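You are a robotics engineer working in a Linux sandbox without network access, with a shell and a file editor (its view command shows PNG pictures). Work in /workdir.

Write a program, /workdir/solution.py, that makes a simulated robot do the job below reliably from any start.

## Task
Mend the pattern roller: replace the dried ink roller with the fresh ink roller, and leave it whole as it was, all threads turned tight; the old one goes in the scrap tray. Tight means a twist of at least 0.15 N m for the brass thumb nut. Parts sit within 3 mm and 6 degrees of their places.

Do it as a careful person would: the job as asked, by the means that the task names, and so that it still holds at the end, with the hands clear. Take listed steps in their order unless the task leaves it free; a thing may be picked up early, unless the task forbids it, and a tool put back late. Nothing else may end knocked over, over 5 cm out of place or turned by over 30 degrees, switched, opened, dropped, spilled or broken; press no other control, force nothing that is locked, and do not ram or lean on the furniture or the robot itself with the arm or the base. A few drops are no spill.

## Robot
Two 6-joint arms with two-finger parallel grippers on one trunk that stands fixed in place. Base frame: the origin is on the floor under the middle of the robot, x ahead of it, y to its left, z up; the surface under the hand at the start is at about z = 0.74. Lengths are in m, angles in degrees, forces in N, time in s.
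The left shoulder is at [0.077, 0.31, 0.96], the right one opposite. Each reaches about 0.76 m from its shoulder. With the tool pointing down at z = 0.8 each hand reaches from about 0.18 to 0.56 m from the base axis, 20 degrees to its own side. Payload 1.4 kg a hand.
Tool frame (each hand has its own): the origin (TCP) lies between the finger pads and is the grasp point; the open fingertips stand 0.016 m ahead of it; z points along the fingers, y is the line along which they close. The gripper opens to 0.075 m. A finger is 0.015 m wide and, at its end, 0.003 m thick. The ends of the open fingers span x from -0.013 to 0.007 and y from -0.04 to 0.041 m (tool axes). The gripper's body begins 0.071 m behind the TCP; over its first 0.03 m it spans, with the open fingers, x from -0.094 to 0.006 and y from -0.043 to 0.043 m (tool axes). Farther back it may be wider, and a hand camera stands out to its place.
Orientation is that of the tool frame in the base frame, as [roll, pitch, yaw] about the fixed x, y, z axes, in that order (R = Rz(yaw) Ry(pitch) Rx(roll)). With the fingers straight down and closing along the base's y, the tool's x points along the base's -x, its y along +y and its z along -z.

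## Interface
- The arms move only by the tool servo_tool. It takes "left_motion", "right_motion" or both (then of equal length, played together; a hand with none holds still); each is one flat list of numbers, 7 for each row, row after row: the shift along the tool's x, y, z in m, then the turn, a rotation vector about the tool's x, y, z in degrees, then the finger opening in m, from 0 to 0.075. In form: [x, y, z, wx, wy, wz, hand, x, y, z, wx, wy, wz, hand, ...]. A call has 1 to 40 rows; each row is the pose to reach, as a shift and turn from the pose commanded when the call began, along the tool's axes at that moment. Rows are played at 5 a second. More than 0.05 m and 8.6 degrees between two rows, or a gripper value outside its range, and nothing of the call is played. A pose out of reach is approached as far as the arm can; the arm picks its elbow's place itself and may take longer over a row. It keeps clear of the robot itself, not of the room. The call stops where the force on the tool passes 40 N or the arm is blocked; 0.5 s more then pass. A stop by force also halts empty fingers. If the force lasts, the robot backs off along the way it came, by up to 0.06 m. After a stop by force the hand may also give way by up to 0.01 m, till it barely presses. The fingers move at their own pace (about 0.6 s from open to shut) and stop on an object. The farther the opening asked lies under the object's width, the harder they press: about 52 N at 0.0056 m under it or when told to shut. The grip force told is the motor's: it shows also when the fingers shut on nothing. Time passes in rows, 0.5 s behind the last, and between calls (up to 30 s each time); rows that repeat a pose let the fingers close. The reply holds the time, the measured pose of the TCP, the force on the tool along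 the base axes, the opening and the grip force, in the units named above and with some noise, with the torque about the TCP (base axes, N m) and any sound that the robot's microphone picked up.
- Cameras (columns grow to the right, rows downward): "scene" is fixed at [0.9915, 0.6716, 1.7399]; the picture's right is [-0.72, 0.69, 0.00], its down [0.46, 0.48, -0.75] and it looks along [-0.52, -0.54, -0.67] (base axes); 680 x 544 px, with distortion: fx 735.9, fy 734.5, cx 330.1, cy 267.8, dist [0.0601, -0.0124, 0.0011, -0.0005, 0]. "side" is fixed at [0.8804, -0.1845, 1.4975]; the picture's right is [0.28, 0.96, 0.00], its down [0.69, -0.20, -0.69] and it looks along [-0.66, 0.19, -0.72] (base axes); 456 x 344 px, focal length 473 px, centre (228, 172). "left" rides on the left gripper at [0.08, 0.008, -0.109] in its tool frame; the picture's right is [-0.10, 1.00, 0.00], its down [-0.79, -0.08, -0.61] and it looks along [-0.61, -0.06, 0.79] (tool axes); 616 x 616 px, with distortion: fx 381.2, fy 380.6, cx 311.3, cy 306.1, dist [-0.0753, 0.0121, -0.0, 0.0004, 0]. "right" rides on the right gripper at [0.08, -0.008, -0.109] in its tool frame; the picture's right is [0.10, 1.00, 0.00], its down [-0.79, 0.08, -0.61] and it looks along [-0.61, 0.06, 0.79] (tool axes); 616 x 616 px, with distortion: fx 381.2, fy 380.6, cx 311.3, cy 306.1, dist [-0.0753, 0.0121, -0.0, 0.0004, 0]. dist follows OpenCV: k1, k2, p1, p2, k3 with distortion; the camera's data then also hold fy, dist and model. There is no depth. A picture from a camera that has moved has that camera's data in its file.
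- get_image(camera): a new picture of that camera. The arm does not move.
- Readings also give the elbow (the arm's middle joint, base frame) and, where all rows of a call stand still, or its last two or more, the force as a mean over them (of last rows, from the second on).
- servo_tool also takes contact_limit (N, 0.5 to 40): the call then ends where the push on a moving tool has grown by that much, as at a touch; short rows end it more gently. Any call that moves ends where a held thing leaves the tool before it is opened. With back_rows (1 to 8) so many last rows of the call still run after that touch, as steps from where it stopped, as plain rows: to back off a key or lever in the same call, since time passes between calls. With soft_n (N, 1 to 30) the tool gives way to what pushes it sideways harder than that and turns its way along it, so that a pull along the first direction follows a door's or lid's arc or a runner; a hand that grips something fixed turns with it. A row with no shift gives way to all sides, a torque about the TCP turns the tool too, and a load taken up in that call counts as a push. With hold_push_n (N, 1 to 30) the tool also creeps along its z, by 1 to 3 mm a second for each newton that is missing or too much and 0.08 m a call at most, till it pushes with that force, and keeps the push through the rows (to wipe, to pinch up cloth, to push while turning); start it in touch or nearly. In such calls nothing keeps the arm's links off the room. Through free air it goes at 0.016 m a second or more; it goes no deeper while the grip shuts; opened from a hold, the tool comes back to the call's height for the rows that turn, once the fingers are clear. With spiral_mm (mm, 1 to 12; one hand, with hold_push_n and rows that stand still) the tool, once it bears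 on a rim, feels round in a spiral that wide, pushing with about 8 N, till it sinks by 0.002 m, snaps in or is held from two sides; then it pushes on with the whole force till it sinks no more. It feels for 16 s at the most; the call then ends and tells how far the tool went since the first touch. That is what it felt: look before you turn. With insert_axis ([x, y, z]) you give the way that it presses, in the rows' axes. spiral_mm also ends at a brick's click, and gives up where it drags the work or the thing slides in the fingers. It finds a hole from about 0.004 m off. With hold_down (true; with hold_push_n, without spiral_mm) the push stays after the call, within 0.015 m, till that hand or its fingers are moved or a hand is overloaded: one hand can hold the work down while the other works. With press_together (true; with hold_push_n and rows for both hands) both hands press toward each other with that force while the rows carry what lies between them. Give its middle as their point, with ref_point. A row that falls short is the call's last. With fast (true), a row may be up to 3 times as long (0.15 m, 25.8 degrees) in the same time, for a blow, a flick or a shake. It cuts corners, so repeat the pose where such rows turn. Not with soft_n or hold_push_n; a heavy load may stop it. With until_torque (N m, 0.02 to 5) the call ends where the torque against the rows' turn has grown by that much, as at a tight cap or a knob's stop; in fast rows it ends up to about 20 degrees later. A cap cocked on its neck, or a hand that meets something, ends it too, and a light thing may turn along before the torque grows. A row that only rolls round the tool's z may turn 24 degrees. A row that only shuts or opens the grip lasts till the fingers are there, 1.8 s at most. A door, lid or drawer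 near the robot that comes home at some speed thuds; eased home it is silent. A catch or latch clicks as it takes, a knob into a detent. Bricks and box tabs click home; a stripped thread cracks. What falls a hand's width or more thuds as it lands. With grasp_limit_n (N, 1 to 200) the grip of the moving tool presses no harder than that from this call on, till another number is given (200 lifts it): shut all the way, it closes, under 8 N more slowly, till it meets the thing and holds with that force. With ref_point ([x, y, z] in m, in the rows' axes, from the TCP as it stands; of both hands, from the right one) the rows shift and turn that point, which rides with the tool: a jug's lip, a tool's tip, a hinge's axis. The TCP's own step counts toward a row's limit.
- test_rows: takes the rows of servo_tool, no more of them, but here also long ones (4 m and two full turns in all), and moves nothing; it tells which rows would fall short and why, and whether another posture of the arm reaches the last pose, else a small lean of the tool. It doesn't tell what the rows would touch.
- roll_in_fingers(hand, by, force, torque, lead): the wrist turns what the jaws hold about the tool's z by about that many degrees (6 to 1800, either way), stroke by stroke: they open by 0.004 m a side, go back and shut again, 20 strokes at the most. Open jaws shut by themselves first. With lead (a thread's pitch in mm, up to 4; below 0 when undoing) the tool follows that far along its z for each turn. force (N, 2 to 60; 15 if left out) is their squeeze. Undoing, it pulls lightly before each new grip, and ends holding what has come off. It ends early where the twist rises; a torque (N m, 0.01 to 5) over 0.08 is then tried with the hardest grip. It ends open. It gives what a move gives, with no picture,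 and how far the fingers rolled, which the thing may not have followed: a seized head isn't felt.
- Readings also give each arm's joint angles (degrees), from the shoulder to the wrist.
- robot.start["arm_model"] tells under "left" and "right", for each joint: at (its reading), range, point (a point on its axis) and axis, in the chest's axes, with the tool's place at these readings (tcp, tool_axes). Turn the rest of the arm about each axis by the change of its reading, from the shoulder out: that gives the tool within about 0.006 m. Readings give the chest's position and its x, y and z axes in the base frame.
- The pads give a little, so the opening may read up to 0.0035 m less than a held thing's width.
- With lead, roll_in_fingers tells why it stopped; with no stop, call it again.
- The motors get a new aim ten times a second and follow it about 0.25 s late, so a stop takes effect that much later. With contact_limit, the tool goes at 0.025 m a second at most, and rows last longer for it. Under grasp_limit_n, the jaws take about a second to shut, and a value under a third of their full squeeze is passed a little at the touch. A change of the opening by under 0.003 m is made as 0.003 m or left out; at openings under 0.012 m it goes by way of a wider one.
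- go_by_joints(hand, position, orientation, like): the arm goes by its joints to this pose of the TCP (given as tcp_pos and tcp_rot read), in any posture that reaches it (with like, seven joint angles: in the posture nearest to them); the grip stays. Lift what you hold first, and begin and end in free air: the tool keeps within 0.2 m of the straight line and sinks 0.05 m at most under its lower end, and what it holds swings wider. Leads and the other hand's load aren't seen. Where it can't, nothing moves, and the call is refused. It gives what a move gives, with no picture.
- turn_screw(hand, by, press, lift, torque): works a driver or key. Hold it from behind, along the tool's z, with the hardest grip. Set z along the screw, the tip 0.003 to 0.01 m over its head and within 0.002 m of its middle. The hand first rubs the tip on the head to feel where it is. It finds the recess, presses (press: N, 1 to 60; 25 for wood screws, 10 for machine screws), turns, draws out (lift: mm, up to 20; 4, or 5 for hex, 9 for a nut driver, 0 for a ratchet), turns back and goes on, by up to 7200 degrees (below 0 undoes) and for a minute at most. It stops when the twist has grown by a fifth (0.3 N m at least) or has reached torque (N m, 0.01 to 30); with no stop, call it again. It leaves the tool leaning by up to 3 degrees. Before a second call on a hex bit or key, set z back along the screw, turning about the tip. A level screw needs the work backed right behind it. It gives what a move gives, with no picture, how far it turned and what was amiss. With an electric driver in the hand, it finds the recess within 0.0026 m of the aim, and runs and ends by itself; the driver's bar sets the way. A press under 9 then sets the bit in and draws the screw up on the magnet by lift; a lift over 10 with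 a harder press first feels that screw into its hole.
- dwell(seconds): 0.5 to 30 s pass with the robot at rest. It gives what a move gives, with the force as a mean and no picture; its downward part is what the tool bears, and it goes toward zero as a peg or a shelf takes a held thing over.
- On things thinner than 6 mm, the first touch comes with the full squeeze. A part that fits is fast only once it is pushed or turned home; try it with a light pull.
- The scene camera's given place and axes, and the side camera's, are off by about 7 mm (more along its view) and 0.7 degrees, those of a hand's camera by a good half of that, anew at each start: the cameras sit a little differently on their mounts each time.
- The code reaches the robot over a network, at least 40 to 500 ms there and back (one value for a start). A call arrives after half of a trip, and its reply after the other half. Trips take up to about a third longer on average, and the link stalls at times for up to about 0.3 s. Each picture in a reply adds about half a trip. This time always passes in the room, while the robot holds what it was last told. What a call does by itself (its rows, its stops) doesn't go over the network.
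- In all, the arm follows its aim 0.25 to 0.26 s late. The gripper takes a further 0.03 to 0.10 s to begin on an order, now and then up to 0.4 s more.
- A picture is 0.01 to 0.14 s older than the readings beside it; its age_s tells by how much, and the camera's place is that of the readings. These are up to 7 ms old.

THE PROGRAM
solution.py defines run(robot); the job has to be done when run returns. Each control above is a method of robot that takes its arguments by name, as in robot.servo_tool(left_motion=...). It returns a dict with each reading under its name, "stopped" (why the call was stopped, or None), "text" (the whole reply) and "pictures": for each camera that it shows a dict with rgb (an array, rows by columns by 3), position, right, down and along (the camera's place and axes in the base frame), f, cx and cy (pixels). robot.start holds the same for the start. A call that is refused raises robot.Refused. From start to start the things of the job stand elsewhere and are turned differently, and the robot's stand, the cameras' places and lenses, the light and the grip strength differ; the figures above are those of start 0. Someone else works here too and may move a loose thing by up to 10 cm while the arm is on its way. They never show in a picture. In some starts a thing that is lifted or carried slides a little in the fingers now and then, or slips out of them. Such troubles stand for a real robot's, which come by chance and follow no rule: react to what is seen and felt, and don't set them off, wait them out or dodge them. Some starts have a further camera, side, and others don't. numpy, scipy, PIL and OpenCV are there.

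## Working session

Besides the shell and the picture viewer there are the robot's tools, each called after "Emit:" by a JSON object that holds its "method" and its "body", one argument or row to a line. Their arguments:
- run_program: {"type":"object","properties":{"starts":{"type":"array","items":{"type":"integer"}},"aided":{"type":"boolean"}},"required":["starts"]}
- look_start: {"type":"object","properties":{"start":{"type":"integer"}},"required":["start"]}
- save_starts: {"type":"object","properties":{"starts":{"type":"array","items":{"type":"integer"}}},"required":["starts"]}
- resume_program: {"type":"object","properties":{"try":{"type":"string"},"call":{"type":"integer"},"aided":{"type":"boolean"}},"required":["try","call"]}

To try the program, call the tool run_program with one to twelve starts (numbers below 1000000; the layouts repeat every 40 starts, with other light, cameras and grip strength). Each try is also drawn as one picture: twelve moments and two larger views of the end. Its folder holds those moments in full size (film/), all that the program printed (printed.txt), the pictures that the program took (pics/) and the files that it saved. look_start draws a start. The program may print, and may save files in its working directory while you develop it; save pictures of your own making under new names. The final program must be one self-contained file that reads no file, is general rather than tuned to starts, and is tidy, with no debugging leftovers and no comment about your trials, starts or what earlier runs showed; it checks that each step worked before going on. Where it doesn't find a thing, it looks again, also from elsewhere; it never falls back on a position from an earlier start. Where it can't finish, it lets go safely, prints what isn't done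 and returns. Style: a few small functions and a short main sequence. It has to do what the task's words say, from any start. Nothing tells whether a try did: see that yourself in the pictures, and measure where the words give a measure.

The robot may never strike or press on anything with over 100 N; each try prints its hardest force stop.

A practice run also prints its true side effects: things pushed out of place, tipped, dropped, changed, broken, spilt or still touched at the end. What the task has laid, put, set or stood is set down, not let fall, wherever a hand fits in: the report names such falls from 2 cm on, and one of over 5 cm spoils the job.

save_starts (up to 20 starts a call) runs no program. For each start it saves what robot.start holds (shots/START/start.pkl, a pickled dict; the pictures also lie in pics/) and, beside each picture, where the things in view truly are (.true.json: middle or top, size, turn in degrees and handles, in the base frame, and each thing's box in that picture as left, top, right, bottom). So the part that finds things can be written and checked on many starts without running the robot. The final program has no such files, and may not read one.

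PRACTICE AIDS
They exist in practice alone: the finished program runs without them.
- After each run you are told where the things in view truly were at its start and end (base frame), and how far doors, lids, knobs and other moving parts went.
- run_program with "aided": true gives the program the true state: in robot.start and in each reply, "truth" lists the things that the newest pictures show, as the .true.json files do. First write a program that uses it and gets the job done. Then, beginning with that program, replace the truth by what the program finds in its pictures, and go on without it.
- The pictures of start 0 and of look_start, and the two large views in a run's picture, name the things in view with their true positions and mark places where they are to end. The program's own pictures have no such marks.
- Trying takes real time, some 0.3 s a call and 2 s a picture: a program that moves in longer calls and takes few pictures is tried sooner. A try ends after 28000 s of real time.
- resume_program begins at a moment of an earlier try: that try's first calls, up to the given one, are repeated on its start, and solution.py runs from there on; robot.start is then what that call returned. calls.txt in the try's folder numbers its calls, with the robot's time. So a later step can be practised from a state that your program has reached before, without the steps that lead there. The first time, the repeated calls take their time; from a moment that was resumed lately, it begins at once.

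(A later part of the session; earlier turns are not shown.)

Emit:
{"method": "run_program", "body": {
  "starts": [3001,3003,3006,3010,3013,3015,3018,3021,3023,3027,3030,3035]
}}

```text
start 3001: the program ran to its end; ended at 939 s after 503 calls; force stops 0; side effects: none; picture: runs/035_start3001/film.png
truly, at the start (base frame, m): stamp wheel middle [0.52, 0.095, 0.77], turned -90.0 degrees; fresh ink roller middle [0.461, 0.198, 0.762], turned -56.0 degrees; side plate middle [0.52, 0.049, 0.788], turned -90.0 degrees; brass thumb nut middle [0.52, 0.007, 0.796], turned -90.0 degrees; dried ink roller middle [0.52, 0.051, 0.77], turned -90.0 degrees; roller scrap top [0.445, -0.165, 0.753], turned -90.0 degrees; scrap tray middle [0.445, -0.165, 0.761], turned -90.0 degrees; pattern roller board middle [0.46, 0.0, 0.75], turned -90.0 degrees; roller frame middle [0.52, 0.003, 0.775], turned -90.0 degrees; word stamp middle [0.62, -0.23, 0.777], turned -90.0 degrees; word stamp middle [0.62, -0.33, 0.777], turned -90.0 degrees; craft mat middle [0.67, 0.02, 0.741], turned -90.0 degrees
truly, at the end (base frame, m): stamp wheel middle [0.521, 0.094, 0.77], turned -89.0 degrees; fresh ink roller middle [0.521, 0.051, 0.77], turned -57.0 degrees; side plate middle [0.521, 0.048, 0.788], turned -91.0 degrees; brass thumb nut middle [0.52, 0.006, 0.796], turned 94.0 degrees; dried ink roller middle [0.447, -0.168, 0.766], turned -69.0 degrees; roller scrap top [0.445, -0.166, 0.753], turned -90.0 degrees; scrap tray middle [0.445, -0.166, 0.761], turned -90.0 degrees; chipboard tag middle [0.594, -0.47, 0.8], turned -90.0 degrees; chipboard tag middle [0.616, -0.47, 0.8], turned -90.0 degrees; glitter jar middle [0.47, 0.71, 0.768], turned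 -80.0 degrees; word stamp middle [0.62, -0.33, 0.777], turned -90.0 degrees; chipboard tag middle [0.638, -0.47, 0.8], turned -90.0 degrees; tag rack middle [0.63, -0.47, 0.759], turned -90.0 degrees
truly, parts that move: tag punch lever turns from 0 (shut) to 26 (open) degrees: -0 at the start, -0 to -0 on the way, -0 at the end
The thumb nut bears a twist of 0.30 N m.
The pattern roller is mended and the dried roller lies in the scrap tray.

start 3003: the program ran to its end; ended at 923 s after 441 calls; force stops 0; side effects: none; picture: runs/035_start3003/film.png
truly, at the start (base frame, m): stamp wheel middle [0.37, 0.095, 0.77], turned -90.0 degrees; fresh ink roller middle [0.253, 0.196, 0.762], turned 151.0 degrees; side plate middle [0.37, 0.049, 0.788], turned -90.0 degrees; brass thumb nut middle [0.37, 0.007, 0.796], turned -90.0 degrees; dried ink roller middle [0.37, 0.051, 0.77], turned -90.0 degrees; roller scrap top [0.295, -0.165, 0.753], turned -90.0 degrees; pattern roller board middle [0.31, 0.0, 0.75], turned -90.0 degrees; roller frame middle [0.37, 0.003, 0.775], turned -90.0 degrees; scrap tray middle [0.295, -0.165, 0.761], turned -90.0 degrees; ink pad middle [0.52, 0.28, 0.748], turned -90.0 degrees; craft mat middle [0.52, 0.02, 0.741], turned -90.0 degrees; word stamp middle [0.47, -0.23, 0.777], turned -90.0 degrees; ink pad middle [0.52, 0.42, 0.748], turned -90.0 degrees; card offcut middle [0.55, -0.165, 0.741], turned -168.0 degrees; word stamp middle [0.47, -0.33, 0.777], turned -90.0 degrees; marker middle [0.575, -0.28, 0.747], turned -96.0 degrees
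truly, at the end (base frame, m): stamp wheel middle [0.371, 0.095, 0.77], turned -90.0 degrees; fresh ink roller middle [0.371, 0.052, 0.77], turned 150.0 degrees; side plate middle [0.371, 0.049, 0.788], turned -90.0 degrees; brass thumb nut middle [0.37, 0.007, 0.796], turned 98.0 degrees; dried ink roller middle [0.302, -0.165, 0.766], turned -89.0 degrees; roller scrap top [0.296, -0.165, 0.753], turned -90.0 degrees; chipboard tag middle [0.445, -0.47, 0.8], turned -90.0 degrees; chipboard tag middle [0.467, -0.47, 0.8], turned -90.0 degrees; chipboard tag middle [0.489, -0.47, 0.8], turned -90.0 degrees; word stamp middle [0.47, -0.33, 0.777], turned -90.0 degrees; scrap tray middle [0.296, -0.165, 0.761], turned -90.0 degrees; tag rack middle [0.48, -0.47, 0.759], turned -90.0 degrees; chipboard tag middle [0.515, -0.47, 0.8], turned -90.0 degrees; word stamp middle [0.47, -0.23, 0.777], turned -90.0 degrees; ink pad middle [0.52, 0.28, 0.748], turned -90.0 degrees; card rack middle [0.5, -0.64, 0.759], turned -90.0 degrees
truly, parts that move: tag punch lever turns from 0 (shut) to 26 (open) degrees: -0 at the start, -0 to -0 on the way, -0 at the end; eyelet press handle turns from 0 (shut) to 60 (open) degrees: -0 at the start, -0 to -0 on the way, -0 at the end
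The thumb nut bears a twist of 0.28 N m.
The pattern roller is mended and the dried roller lies in the scrap tray.

start 3006: the program ran to its end; ended at 928 s after 507 calls; force stops 0; side effects: none; picture: runs/035_start3006/film.png
truly, at the start (base frame, m): stamp wheel middle [0.52, 0.095, 0.77], turned -90.0 degrees; fresh ink roller middle [0.419, 0.131, 0.762], turned 95.0 degrees; side plate middle [0.52, 0.049, 0.788], turned -90.0 degrees; brass thumb nut middle [0.52, 0.007, 0.796], turned -90.0 degrees; dried ink roller middle [0.52, 0.051, 0.77], turned -90.0 degrees; roller scrap top [0.445, -0.165, 0.753], turned -90.0 degrees; scrap tray middle [0.445, -0.165, 0.761], turned -90.0 degrees; pattern roller board middle [0.46, 0.0, 0.75], turned -90.0 degrees; roller frame middle [0.52, 0.003, 0.775], turned -90.0 degrees; word stamp middle [0.62, -0.23, 0.777], turned -90.0 degrees; ink pad middle [0.67, 0.28, 0.748], turned -90.0 degrees; word stamp middle [0.62, -0.33, 0.777], turned -90.0 degrees; craft mat middle [0.67, 0.02, 0.741], turned -90.0 degrees; ink pad middle [0.67, 0.42, 0.748], turned -90.0 degrees
truly, at the end (base frame, m): stamp wheel middle [0.521, 0.094, 0.77], turned -91.0 degrees; fresh ink roller middle [0.521, 0.05, 0.77], turned 95.0 degrees; side plate middle [0.521, 0.048, 0.788], turned -90.0 degrees; brass thumb nut middle [0.52, 0.006, 0.796], turned 96.0 degrees; dried ink roller middle [0.445, -0.17, 0.766], turned -70.0 degrees; roller scrap top [0.445, -0.166, 0.753], turned -90.0 degrees; scrap tray middle [0.445, -0.166, 0.761], turned -90.0 degrees; chipboard tag middle [0.594, -0.47, 0.8], turned -90.0 degrees; word stamp middle [0.62, -0.33, 0.777], turned -90.0 degrees; glitter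 jar middle [0.47, 0.71, 0.768], turned -80.0 degrees; tag rack middle [0.63, -0.47, 0.759], turned -90.0 degrees
truly, parts that move: tag punch lever turns from 0 (shut) to 26 (open) degrees: -0 at the start, -0 to -0 on the way, -0 at the end
The thumb nut bears a twist of 0.31 N m.
The pattern roller is mended and the dried roller lies in the scrap tray.

start 3010: the program ran to its end; ended at 993 s after 440 calls; force stops 0; side effects: none; picture: runs/035_start3010/film.png
truly, at the start (base frame, m): stamp wheel middle [0.42, 0.045, 0.77], turned -90.0 degrees; fresh ink roller middle [0.294, 0.124, 0.762], turned 66.0 degrees; side plate middle [0.42, -0.001, 0.788], turned -90.0 degrees; brass thumb nut middle [0.42, -0.043, 0.796], turned -90.0 degrees; dried ink roller middle [0.42, 0.001, 0.77], turned -90.0 degrees; roller scrap top [0.345, -0.215, 0.753], turned -90.0 degrees; scrap tray middle [0.345, -0.215, 0.761], turned -90.0 degrees; pattern roller board middle [0.36, -0.05, 0.75], turned -90.0 degrees; roller frame middle [0.42, -0.047, 0.775], turned -90.0 degrees; glitter jar middle [0.37, 0.66, 0.768], turned -80.0 degrees; glue bottle middle [0.45, 0.65, 0.8], turned -110.0 degrees; word stamp middle [0.52, -0.28, 0.777], turned -90.0 degrees; note card middle [0.517, 0.52, 0.741], turned -90.0 degrees; craft mat middle [0.57, -0.03, 0.741], turned -90.0 degrees; ink pad middle [0.57, 0.37, 0.748], turned -90.0 degrees; card offcut middle [0.6, -0.215, 0.741], turned -168.0 degrees
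truly, at the end (base frame, m): stamp wheel middle [0.421, 0.045, 0.77], turned -91.0 degrees; fresh ink roller middle [0.42, 0.002, 0.77], turned 64.0 degrees; side plate middle [0.42, 0.0, 0.788], turned -91.0 degrees; brass thumb nut middle [0.42, -0.043, 0.796], turned 94.0 degrees; dried ink roller middle [0.347, -0.213, 0.766], turned -90.0 degrees; roller scrap top [0.345, -0.215, 0.753], turned -90.0 degrees; scrap tray middle [0.345, -0.215, 0.761], turned -90.0 degrees; chipboard tag middle [0.494, -0.52, 0.8], turned -90.0 degrees; glitter jar middle [0.37, 0.66, 0.768], turned -80.0 degrees; word stamp middle [0.52, -0.38, 0.777], turned -90.0 degrees; glue bottle middle [0.45, 0.65, 0.8], turned -110.0 degrees; word stamp middle [0.52, -0.28, 0.777], turned -90.0 degrees; note card middle [0.517, 0.52, 0.741], turned -90.0 degrees; tag rack middle [0.53, -0.52, 0.759], turned -90.0 degrees; ink pad middle [0.57, 0.37, 0.748], turned -90.0 degrees; pattern roller board middle [0.36, -0.05, 0.75], turned -90.0 degrees
truly, parts that move: tag punch lever turns from 0 (shut) to 26 (open) degrees: -0 at the start, -0 to -0 on the way, -0 at the end
The thumb nut bears a twist of 0.30 N m.
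The pattern roller is mended and the dried roller lies in the scrap tray.

start 3013: the program ran to its end; ended at 793 s after 421 calls; force stops 0; side effects: none; picture: runs/035_start3013/film.png
truly, at the start (base frame, m): stamp wheel middle [0.52, 0.145, 0.77], turned -90.0 degrees; fresh ink roller middle [0.464, 0.053, 0.762], turned 66.0 degrees; side plate middle [0.52, 0.099, 0.788], turned -90.0 degrees; brass thumb nut middle [0.52, 0.057, 0.796], turned -90.0 degrees; dried ink roller middle [0.52, 0.101, 0.77], turned -90.0 degrees; roller scrap top [0.445, -0.115, 0.753], turned -90.0 degrees; scrap tray middle [0.445, -0.115, 0.761], turned -90.0 degrees; pattern roller board middle [0.46, 0.05, 0.75], turned -90.0 degrees; roller frame middle [0.52, 0.053, 0.775], turned -90.0 degrees; ink pad middle [0.67, 0.33, 0.748], turned -90.0 degrees; word stamp middle [0.62, -0.18, 0.777], turned -90.0 degrees; craft mat middle [0.67, 0.07, 0.741], turned -90.0 degrees
truly, at the end (base frame, m): stamp wheel middle [0.52, 0.145, 0.77], turned -89.0 degrees; fresh ink roller middle [0.521, 0.102, 0.77], turned 115.0 degrees; side plate middle [0.52, 0.099, 0.788], turned -91.0 degrees; brass thumb nut middle [0.52, 0.057, 0.796], turned 96.0 degrees; dried ink roller middle [0.44, -0.125, 0.766], turned -50.0 degrees; roller scrap top [0.445, -0.115, 0.753], turned -90.0 degrees; chipboard tag middle [0.595, -0.42, 0.8], turned -90.0 degrees; scrap tray middle [0.445, -0.115, 0.761], turned -90.0 degrees; tag rack middle [0.63, -0.42, 0.759], turned -90.0 degrees; word stamp middle [0.62, -0.28, 0.777], turned -90.0 degrees
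truly, parts that move: tag punch lever turns from 0 (shut) to 26 (open) degrees: -0 at the start, -0 to -0 on the way, -0 at the end
The thumb nut bears a twist of 0.31 N m.
The pattern roller is mended and the dried roller lies in the scrap tray.

start 3015: the program ran to its end; ended at 869 s after 450 calls; force stops 0; side effects: none; picture: runs/035_start3015/film.png
truly, at the start (base frame, m): stamp wheel middle [0.52, 0.145, 0.77], turned -90.0 degrees; fresh ink roller middle [0.457, 0.297, 0.754], turned 6.0 degrees; side plate middle [0.52, 0.099, 0.788], turned -90.0 degrees; brass thumb nut middle [0.52, 0.057, 0.796], turned -90.0 degrees; dried ink roller middle [0.52, 0.101, 0.77], turned -90.0 degrees; roller scrap top [0.445, -0.115, 0.753], turned -90.0 degrees; scrap tray middle [0.445, -0.115, 0.761], turned -90.0 degrees; pattern roller board middle [0.46, 0.05, 0.75], turned -90.0 degrees; roller frame middle [0.52, 0.053, 0.775], turned -90.0 degrees; word stamp middle [0.62, -0.18, 0.777], turned -90.0 degrees
truly, at the end (base frame, m): stamp wheel middle [0.521, 0.145, 0.77], turned -90.0 degrees; fresh ink roller middle [0.52, 0.102, 0.77], turned 15.0 degrees; side plate middle [0.52, 0.099, 0.788], turned -91.0 degrees; brass thumb nut middle [0.52, 0.057, 0.796], turned 102.0 degrees; dried ink roller middle [0.445, -0.117, 0.766], turned -89.0 degrees; roller scrap top [0.445, -0.115, 0.753], turned -90.0 degrees; chipboard tag middle [0.595, -0.42, 0.8], turned -90.0 degrees; scrap tray middle [0.445, -0.115, 0.761], turned -90.0 degrees; chipboard tag middle [0.617, -0.42, 0.8], turned -90.0 degrees; chipboard tag middle [0.639, -0.42, 0.8], turned -90.0 degrees; word stamp middle [0.62, -0.28, 0.777], turned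 -90.0 degrees; tag rack middle [0.63, -0.42, 0.759], turned -90.0 degrees
truly, parts that move: tag punch lever turns from 0 (shut) to 26 (open) degrees: -0 at the start, -0 to -0 on the way, -0 at the end
The thumb nut bears a twist of 0.27 N m.
The pattern roller is mended and the dried roller lies in the scrap tray.

start 3018: the program ran to its end; ended at 875 s after 468 calls; force stops 0; side effects: none; picture: runs/035_start3018/film.png
truly, at the start (base frame, m): stamp wheel middle [0.37, 0.095, 0.77], turned -90.0 degrees; fresh ink roller middle [0.42, 0.034, 0.759], turned -109.0 degrees; side plate middle [0.37, 0.049, 0.788], turned -90.0 degrees; brass thumb nut middle [0.37, 0.007, 0.796], turned -90.0 degrees; dried ink roller middle [0.37, 0.051, 0.77], turned -90.0 degrees; roller scrap top [0.251, 0.133, 0.753], turned -61.0 degrees; pattern roller board middle [0.31, 0.0, 0.75], turned -90.0 degrees; roller frame middle [0.37, 0.003, 0.775], turned -90.0 degrees; scrap tray middle [0.251, 0.133, 0.761], turned -61.0 degrees; word stamp middle [0.47, -0.23, 0.777], turned -90.0 degrees; craft mat middle [0.52, 0.02, 0.741], turned -90.0 degrees; ink pad middle [0.52, 0.28, 0.748], turned -90.0 degrees; card offcut middle [0.55, -0.165, 0.741], turned -168.0 degrees; word stamp middle [0.47, -0.33, 0.777], turned -90.0 degrees; ink pad middle [0.52, 0.42, 0.748], turned -90.0 degrees; marker middle [0.575, -0.28, 0.747], turned -96.0 degrees
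truly, at the end (base frame, m): stamp wheel middle [0.371, 0.096, 0.77], turned -90.0 degrees; fresh ink roller middle [0.371, 0.052, 0.77], turned -118.0 degrees; side plate middle [0.371, 0.05, 0.788], turned -90.0 degrees; brass thumb nut middle [0.37, 0.007, 0.796], turned 103.0 degrees; dried ink roller middle [0.253, 0.135, 0.766], turned -89.0 degrees; roller scrap top [0.251, 0.133, 0.753], turned -61.0 degrees; chipboard tag middle [0.444, -0.47, 0.8], turned -90.0 degrees; chipboard tag middle [0.466, -0.47, 0.8], turned -90.0 degrees; chipboard tag middle [0.488, -0.47, 0.8], turned -90.0 degrees; word stamp middle [0.47, -0.33, 0.777], turned -90.0 degrees; scrap tray middle [0.251, 0.133, 0.761], turned -61.0 degrees; tag rack middle [0.48, -0.47, 0.759], turned -90.0 degrees; chipboard tag middle [0.515, -0.47, 0.8], turned -90.0 degrees; ink pad middle [0.52, 0.42, 0.748], turned -90.0 degrees; word stamp middle [0.47, -0.23, 0.777], turned -90.0 degrees; ink pad middle [0.52, 0.28, 0.748], turned -90.0 degrees
truly, parts that move: tag punch lever turns from 0 (shut) to 26 (open) degrees: -0 at the start, -0 to -0 on the way, -0 at the end; eyelet press handle turns from 0 (shut) to 60 (open) degrees: -0 at the start, -0 to -0 on the way, -0 at the end
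The side plate slipped out of the fingers.
The thumb nut bears a twist of 0.28 N m.
The pattern roller is mended and the dried roller lies in the scrap tray.

start 3021: the program ran to its end; ended at 890 s after 505 calls; force stops 0; side effects: none; picture: runs/035_start3021/film.png
truly, at the start (base frame, m): stamp wheel middle [0.52, 0.095, 0.77], turned -90.0 degrees; fresh ink roller middle [0.446, -0.058, 0.762], turned -150.0 degrees; side plate middle [0.52, 0.049, 0.788], turned -90.0 degrees; brass thumb nut middle [0.52, 0.007, 0.796], turned -90.0 degrees; dried ink roller middle [0.52, 0.051, 0.77], turned -90.0 degrees; roller scrap top [0.445, -0.165, 0.753], turned -90.0 degrees; scrap tray middle [0.445, -0.165, 0.761], turned -90.0 degrees; pattern roller board middle [0.46, 0.0, 0.75], turned -90.0 degrees; roller frame middle [0.52, 0.003, 0.775], turned -90.0 degrees; word stamp middle [0.62, -0.23, 0.777], turned -90.0 degrees; glitter jar middle [0.47, 0.71, 0.768], turned -80.0 degrees; word stamp middle [0.62, -0.33, 0.777], turned -90.0 degrees
truly, at the end (base frame, m): stamp wheel middle [0.522, 0.094, 0.77], turned -90.0 degrees; fresh ink roller middle [0.52, 0.05, 0.77], turned 174.0 degrees; side plate middle [0.521, 0.048, 0.788], turned -90.0 degrees; brass thumb nut middle [0.52, 0.006, 0.796], turned 91.0 degrees; dried ink roller middle [0.448, -0.168, 0.766], turned -70.0 degrees; roller scrap top [0.445, -0.165, 0.753], turned -90.0 degrees; scrap tray middle [0.445, -0.165, 0.761], turned -90.0 degrees; chipboard tag middle [0.594, -0.47, 0.8], turned -90.0 degrees; chipboard tag middle [0.616, -0.47, 0.8], turned -90.0 degrees; word stamp middle [0.62, -0.33, 0.777], turned -90.0 degrees; chipboard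 tag middle [0.638, -0.47, 0.8], turned -90.0 degrees; tag rack middle [0.63, -0.47, 0.759], turned -90.0 degrees
truly, parts that move: tag punch lever turns from 0 (shut) to 26 (open) degrees: -0 at the start, -0 to -0 on the way, -0 at the end
The thumb nut bears a twist of 0.30 N m.
The pattern roller is mended and the dried roller lies in the scrap tray.

start 3023: the program ran to its end; ended at 896 s after 468 calls; force stops 0; side effects: none; picture: runs/035_start3023/film.png
truly, at the start (base frame, m): stamp wheel middle [0.37, 0.045, 0.77], turned -90.0 degrees; fresh ink roller middle [0.184, 0.156, 0.755], turned 89.0 degrees; side plate middle [0.37, -0.001, 0.788], turned -90.0 degrees; brass thumb nut middle [0.37, -0.043, 0.796], turned -90.0 degrees; dried ink roller middle [0.37, 0.001, 0.77], turned -90.0 degrees; roller scrap top [0.295, -0.215, 0.753], turned -90.0 degrees; scrap tray middle [0.295, -0.215, 0.761], turned -90.0 degrees; roller frame middle [0.37, -0.047, 0.775], turned -90.0 degrees; pattern roller board middle [0.31, -0.05, 0.75], turned -90.0 degrees; word stamp middle [0.47, -0.28, 0.777], turned -90.0 degrees; ink pad middle [0.52, 0.23, 0.748], turned -90.0 degrees; craft mat middle [0.52, -0.03, 0.741], turned -90.0 degrees; card offcut middle [0.55, -0.215, 0.741], turned -168.0 degrees; word stamp middle [0.47, -0.38, 0.777], turned -90.0 degrees; ink pad middle [0.52, 0.37, 0.748], turned -90.0 degrees; marker middle [0.575, -0.33, 0.747], turned -96.0 degrees
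truly, at the end (base frame, m): stamp wheel middle [0.371, 0.045, 0.77], turned -91.0 degrees; fresh ink roller middle [0.37, 0.002, 0.77], turned -36.0 degrees; side plate middle [0.371, -0.001, 0.788], turned -91.0 degrees; brass thumb nut middle [0.37, -0.043, 0.796], turned 100.0 degrees; dried ink roller middle [0.296, -0.214, 0.766], turned -89.0 degrees; roller scrap top [0.295, -0.215, 0.753], turned -90.0 degrees; scrap tray middle [0.295, -0.215, 0.761], turned -90.0 degrees; chipboard tag middle [0.445, -0.52, 0.8], turned -90.0 degrees; chipboard tag middle [0.467, -0.52, 0.8], turned -90.0 degrees; word stamp middle [0.47, -0.38, 0.777], turned -90.0 degrees; word stamp middle [0.47, -0.28, 0.777], turned -90.0 degrees; tag rack middle [0.48, -0.52, 0.759], turned -90.0 degrees; glitter jar middle [0.32, 0.66, 0.768], turned -80.0 degrees; note card middle [0.467, 0.52, 0.741], turned -90.0 degrees; ink pad middle [0.52, 0.37, 0.748], turned -90.0 degrees; glue bottle middle [0.4, 0.65, 0.8], turned -110.0 degrees
truly, parts that move: tag punch lever turns from 0 (shut) to 26 (open) degrees: -0 at the start, -0 to -0 on the way, -0 at the end
The thumb nut bears a twist of 0.29 N m.
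The pattern roller is mended and the dried roller lies in the scrap tray.

start 3027: the program ran to its end; ended at 864 s after 433 calls; force stops 0; side effects: none; picture: runs/035_start3027/film.png
truly, at the start (base frame, m): stamp wheel middle [0.47, 0.095, 0.77], turned -90.0 degrees; fresh ink roller middle [0.284, 0.129, 0.755], turned -94.0 degrees; side plate middle [0.47, 0.049, 0.788], turned -90.0 degrees; brass thumb nut middle [0.47, 0.007, 0.796], turned -90.0 degrees; dried ink roller middle [0.47, 0.051, 0.77], turned -90.0 degrees; roller scrap top [0.395, -0.165, 0.753], turned -90.0 degrees; scrap tray middle [0.395, -0.165, 0.761], turned -90.0 degrees; pattern roller board middle [0.41, 0.0, 0.75], turned -90.0 degrees; roller frame middle [0.47, 0.003, 0.775], turned -90.0 degrees; word stamp middle [0.57, -0.23, 0.777], turned -90.0 degrees; craft mat middle [0.62, 0.02, 0.741], turned -90.0 degrees
truly, at the end (base frame, m): stamp wheel middle [0.471, 0.094, 0.77], turned -90.0 degrees; fresh ink roller middle [0.47, 0.051, 0.77], turned -84.0 degrees; side plate middle [0.47, 0.049, 0.788], turned -91.0 degrees; brass thumb nut middle [0.47, 0.006, 0.796], turned 105.0 degrees; dried ink roller middle [0.396, -0.168, 0.766], turned -90.0 degrees; roller scrap top [0.395, -0.165, 0.753], turned -90.0 degrees; scrap tray middle [0.395, -0.165, 0.761], turned -90.0 degrees; chipboard tag middle [0.545, -0.47, 0.8], turned -90.0 degrees; chipboard tag middle [0.567, -0.47, 0.8], turned -90.0 degrees; word stamp middle [0.57, -0.33, 0.777], turned -90.0 degrees; chipboard tag middle [0.589, -0.47, 0.8], turned -90.0 degrees; tag rack middle [0.58, -0.47, 0.759], turned -90.0 degrees; chipboard tag middle [0.615, -0.47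, 0.8], turned -90.0 degrees; word stamp middle [0.57, -0.23, 0.777], turned -90.0 degrees; ink pad middle [0.62, 0.42, 0.748], turned -90.0 degrees; ink pad middle [0.62, 0.28, 0.748], turned -90.0 degrees
truly, parts that move: tag punch lever turns from 0 (shut) to 26 (open) degrees: -0 at the start, -0 to -0 on the way, -0 at the end
The thumb nut bears a twist of 0.31 N m.
The pattern roller is mended and the dried roller lies in the scrap tray.

start 3030: the program ran to its end; ended at 995 s after 503 calls; force stops 0; side effects: none; picture: runs/035_start3030/film.png
truly, at the start (base frame, m): stamp wheel middle [0.52, 0.145, 0.77], turned -90.0 degrees; fresh ink roller middle [0.419, 0.138, 0.762], turned -160.0 degrees; side plate middle [0.52, 0.099, 0.788], turned -90.0 degrees; brass thumb nut middle [0.52, 0.057, 0.796], turned -90.0 degrees; dried ink roller middle [0.52, 0.101, 0.77], turned -90.0 degrees; roller scrap top [0.445, -0.115, 0.753], turned -90.0 degrees; scrap tray middle [0.445, -0.115, 0.761], turned -90.0 degrees; pattern roller board middle [0.46, 0.05, 0.75], turned -90.0 degrees; roller frame middle [0.52, 0.053, 0.775], turned -90.0 degrees
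truly, at the end (base frame, m): stamp wheel middle [0.521, 0.145, 0.77], turned -88.0 degrees; fresh ink roller middle [0.52, 0.102, 0.77], turned -128.0 degrees; side plate middle [0.52, 0.1, 0.788], turned -91.0 degrees; brass thumb nut middle [0.52, 0.057, 0.796], turned 102.0 degrees; dried ink roller middle [0.447, -0.117, 0.766], turned -67.0 degrees; roller scrap top [0.445, -0.115, 0.753], turned -90.0 degrees; chipboard tag middle [0.594, -0.42, 0.8], turned -90.0 degrees; scrap tray middle [0.445, -0.115, 0.761], turned -90.0 degrees; tag rack middle [0.63, -0.42, 0.759], turned -90.0 degrees; word stamp middle [0.62, -0.28, 0.777], turned -90.0 degrees
truly, parts that move: tag punch lever turns from 0 (shut) to 26 (open) degrees: -0 at the start, -0 to -0 on the way, -0 at the end
The thumb nut bears a twist of 0.31 N m.
The pattern roller is mended and the dried roller lies in the scrap tray.

start 3035: the program ran to its end; ended at 1046 s after 569 calls; force stops 0; side effects: none; picture: runs/035_start3035/film.png
truly, at the start (base frame, m): stamp wheel middle [0.52, 0.095, 0.77], turned -90.0 degrees; fresh ink roller middle [0.347, 0.175, 0.758], turned 11.0 degrees; side plate middle [0.52, 0.049, 0.788], turned -90.0 degrees; brass thumb nut middle [0.52, 0.007, 0.796], turned -90.0 degrees; dried ink roller middle [0.52, 0.051, 0.77], turned -90.0 degrees; roller scrap top [0.445, -0.165, 0.753], turned -90.0 degrees; scrap tray middle [0.445, -0.165, 0.761], turned -90.0 degrees; pattern roller board middle [0.46, 0.0, 0.75], turned -90.0 degrees; roller frame middle [0.52, 0.003, 0.775], turned -90.0 degrees; word stamp middle [0.62, -0.23, 0.777], turned -90.0 degrees; word stamp middle [0.62, -0.33, 0.777], turned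 -90.0 degrees; ink pad middle [0.67, 0.28, 0.748], turned -90.0 degrees; craft mat middle [0.67, 0.02, 0.741], turned -90.0 degrees
truly, at the end (base frame, m): stamp wheel middle [0.521, 0.095, 0.77], turned -92.0 degrees; fresh ink roller middle [0.521, 0.051, 0.77], turned -18.0 degrees; side plate middle [0.521, 0.049, 0.788], turned -91.0 degrees; brass thumb nut middle [0.52, 0.007, 0.796], turned 79.0 degrees; dried ink roller middle [0.448, -0.163, 0.766], turned -90.0 degrees; roller scrap top [0.445, -0.165, 0.753], turned -90.0 degrees; scrap tray middle [0.445, -0.165, 0.761], turned -90.0 degrees; chipboard tag middle [0.594, -0.47, 0.8], turned -90.0 degrees; chipboard tag middle [0.616, -0.47, 0.8], turned -90.0 degrees; word stamp middle [0.62, -0.33, 0.777], turned -90.0 degrees; glitter jar middle [0.47, 0.71, 0.768], turned -80.0 degrees
truly, parts that move: tag punch lever turns from 0 (shut) to 26 (open) degrees: -0 at the start, -0 to -0 on the way, -0 at the end; eyelet press handle turns from 0 (shut) to 60 (open) degrees: -0 at the start, -0 to -0 on the way, -0 at the end
The thumb nut bears a twist of 0.29 N m.
The pattern roller is mended and the dried roller lies in the scrap tray.
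```

```bash
cd /workdir; mkdir -p dev/bak8; cp dev/p_*.py dev/bak8/; ls dev; ls runs | tail -15; wc -l dev/p_*.py
```

```text
aw.sh
ba.py
ba2.py
bak
bak2
bak3
bak4
bak5
bak6
bak7
bak8
base.py
common.py
devlib.py
e.py
e1.py
e10.py
e11.py
e12.py
e2.py
e3.py
e4.py
e5.py
e6.py
e7.py
e8.py
e9.py
ed.py
final.py
final_solution.py
fing.pkl
geo.py
kin.py
last.sh
load.py
mk.sh
model0.py
mont.py
o1
o2
old_geom.py
old_hand.py
old_model.py
old_track.py
p_bench.py
p_geom.py
p_hand.py
p_head.py
p_job.py
p_model.py
p_plan.py
p_track.py
par.sh
rec.py
reg.py
rp.py
sum.py
t1.py
t10.py
t11.py
t12.py
t13.py
t14.py
t15.py
t16.py
t17.py
t18.py
t19.py
t2.py
t20.py
t21.py
t22.py
t23.py
t24.py
t25.py
t26.py
t3.py
t30.py
t31.py
t32.py
t33.py
t34.py
t35.py
t36.py
t37.py
t38.py
t4.py
t40.py
t41.py
t42.py
t43.py
t44.py
t45.py
t46.py
t47.py
t48.py
t49.py
t5.py
t50.py
t51.py
t52.py
t53.py
t54.py
t55.py
t56.py
t57.py
t58.py
t59.py
t6.py
t60.py
t61.py
t62.py
t63.py
t64.py
t65.py
t66.py
t67.py
t68.py
t69.py
t7.py
t70.py
t71.py
t72.py
t73.py
t74.py
t75.py
t76.py
t77.py
t8.py
t9.py
views.pkl
vis0.py
vw.py
x1.py
x2.py
x_awk.py
x_drop.py
x_flip.py
x_un.py
x_wrist.py
034_start24
034_start33
034_start7
035_start3001
035_start3003
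035_start3006
035_start3010
035_start3013
035_start3015
035_start3018
035_start3021
035_start3023
035_start3027
035_start3030
035_start3035
  211 dev/p_bench.py
   89 dev/p_geom.py
  242 dev/p_hand.py
    7 dev/p_head.py
  556 dev/p_job.py
  110 dev/p_model.py
  198 dev/p_plan.py
  211 dev/p_track.py
 1624 total
```

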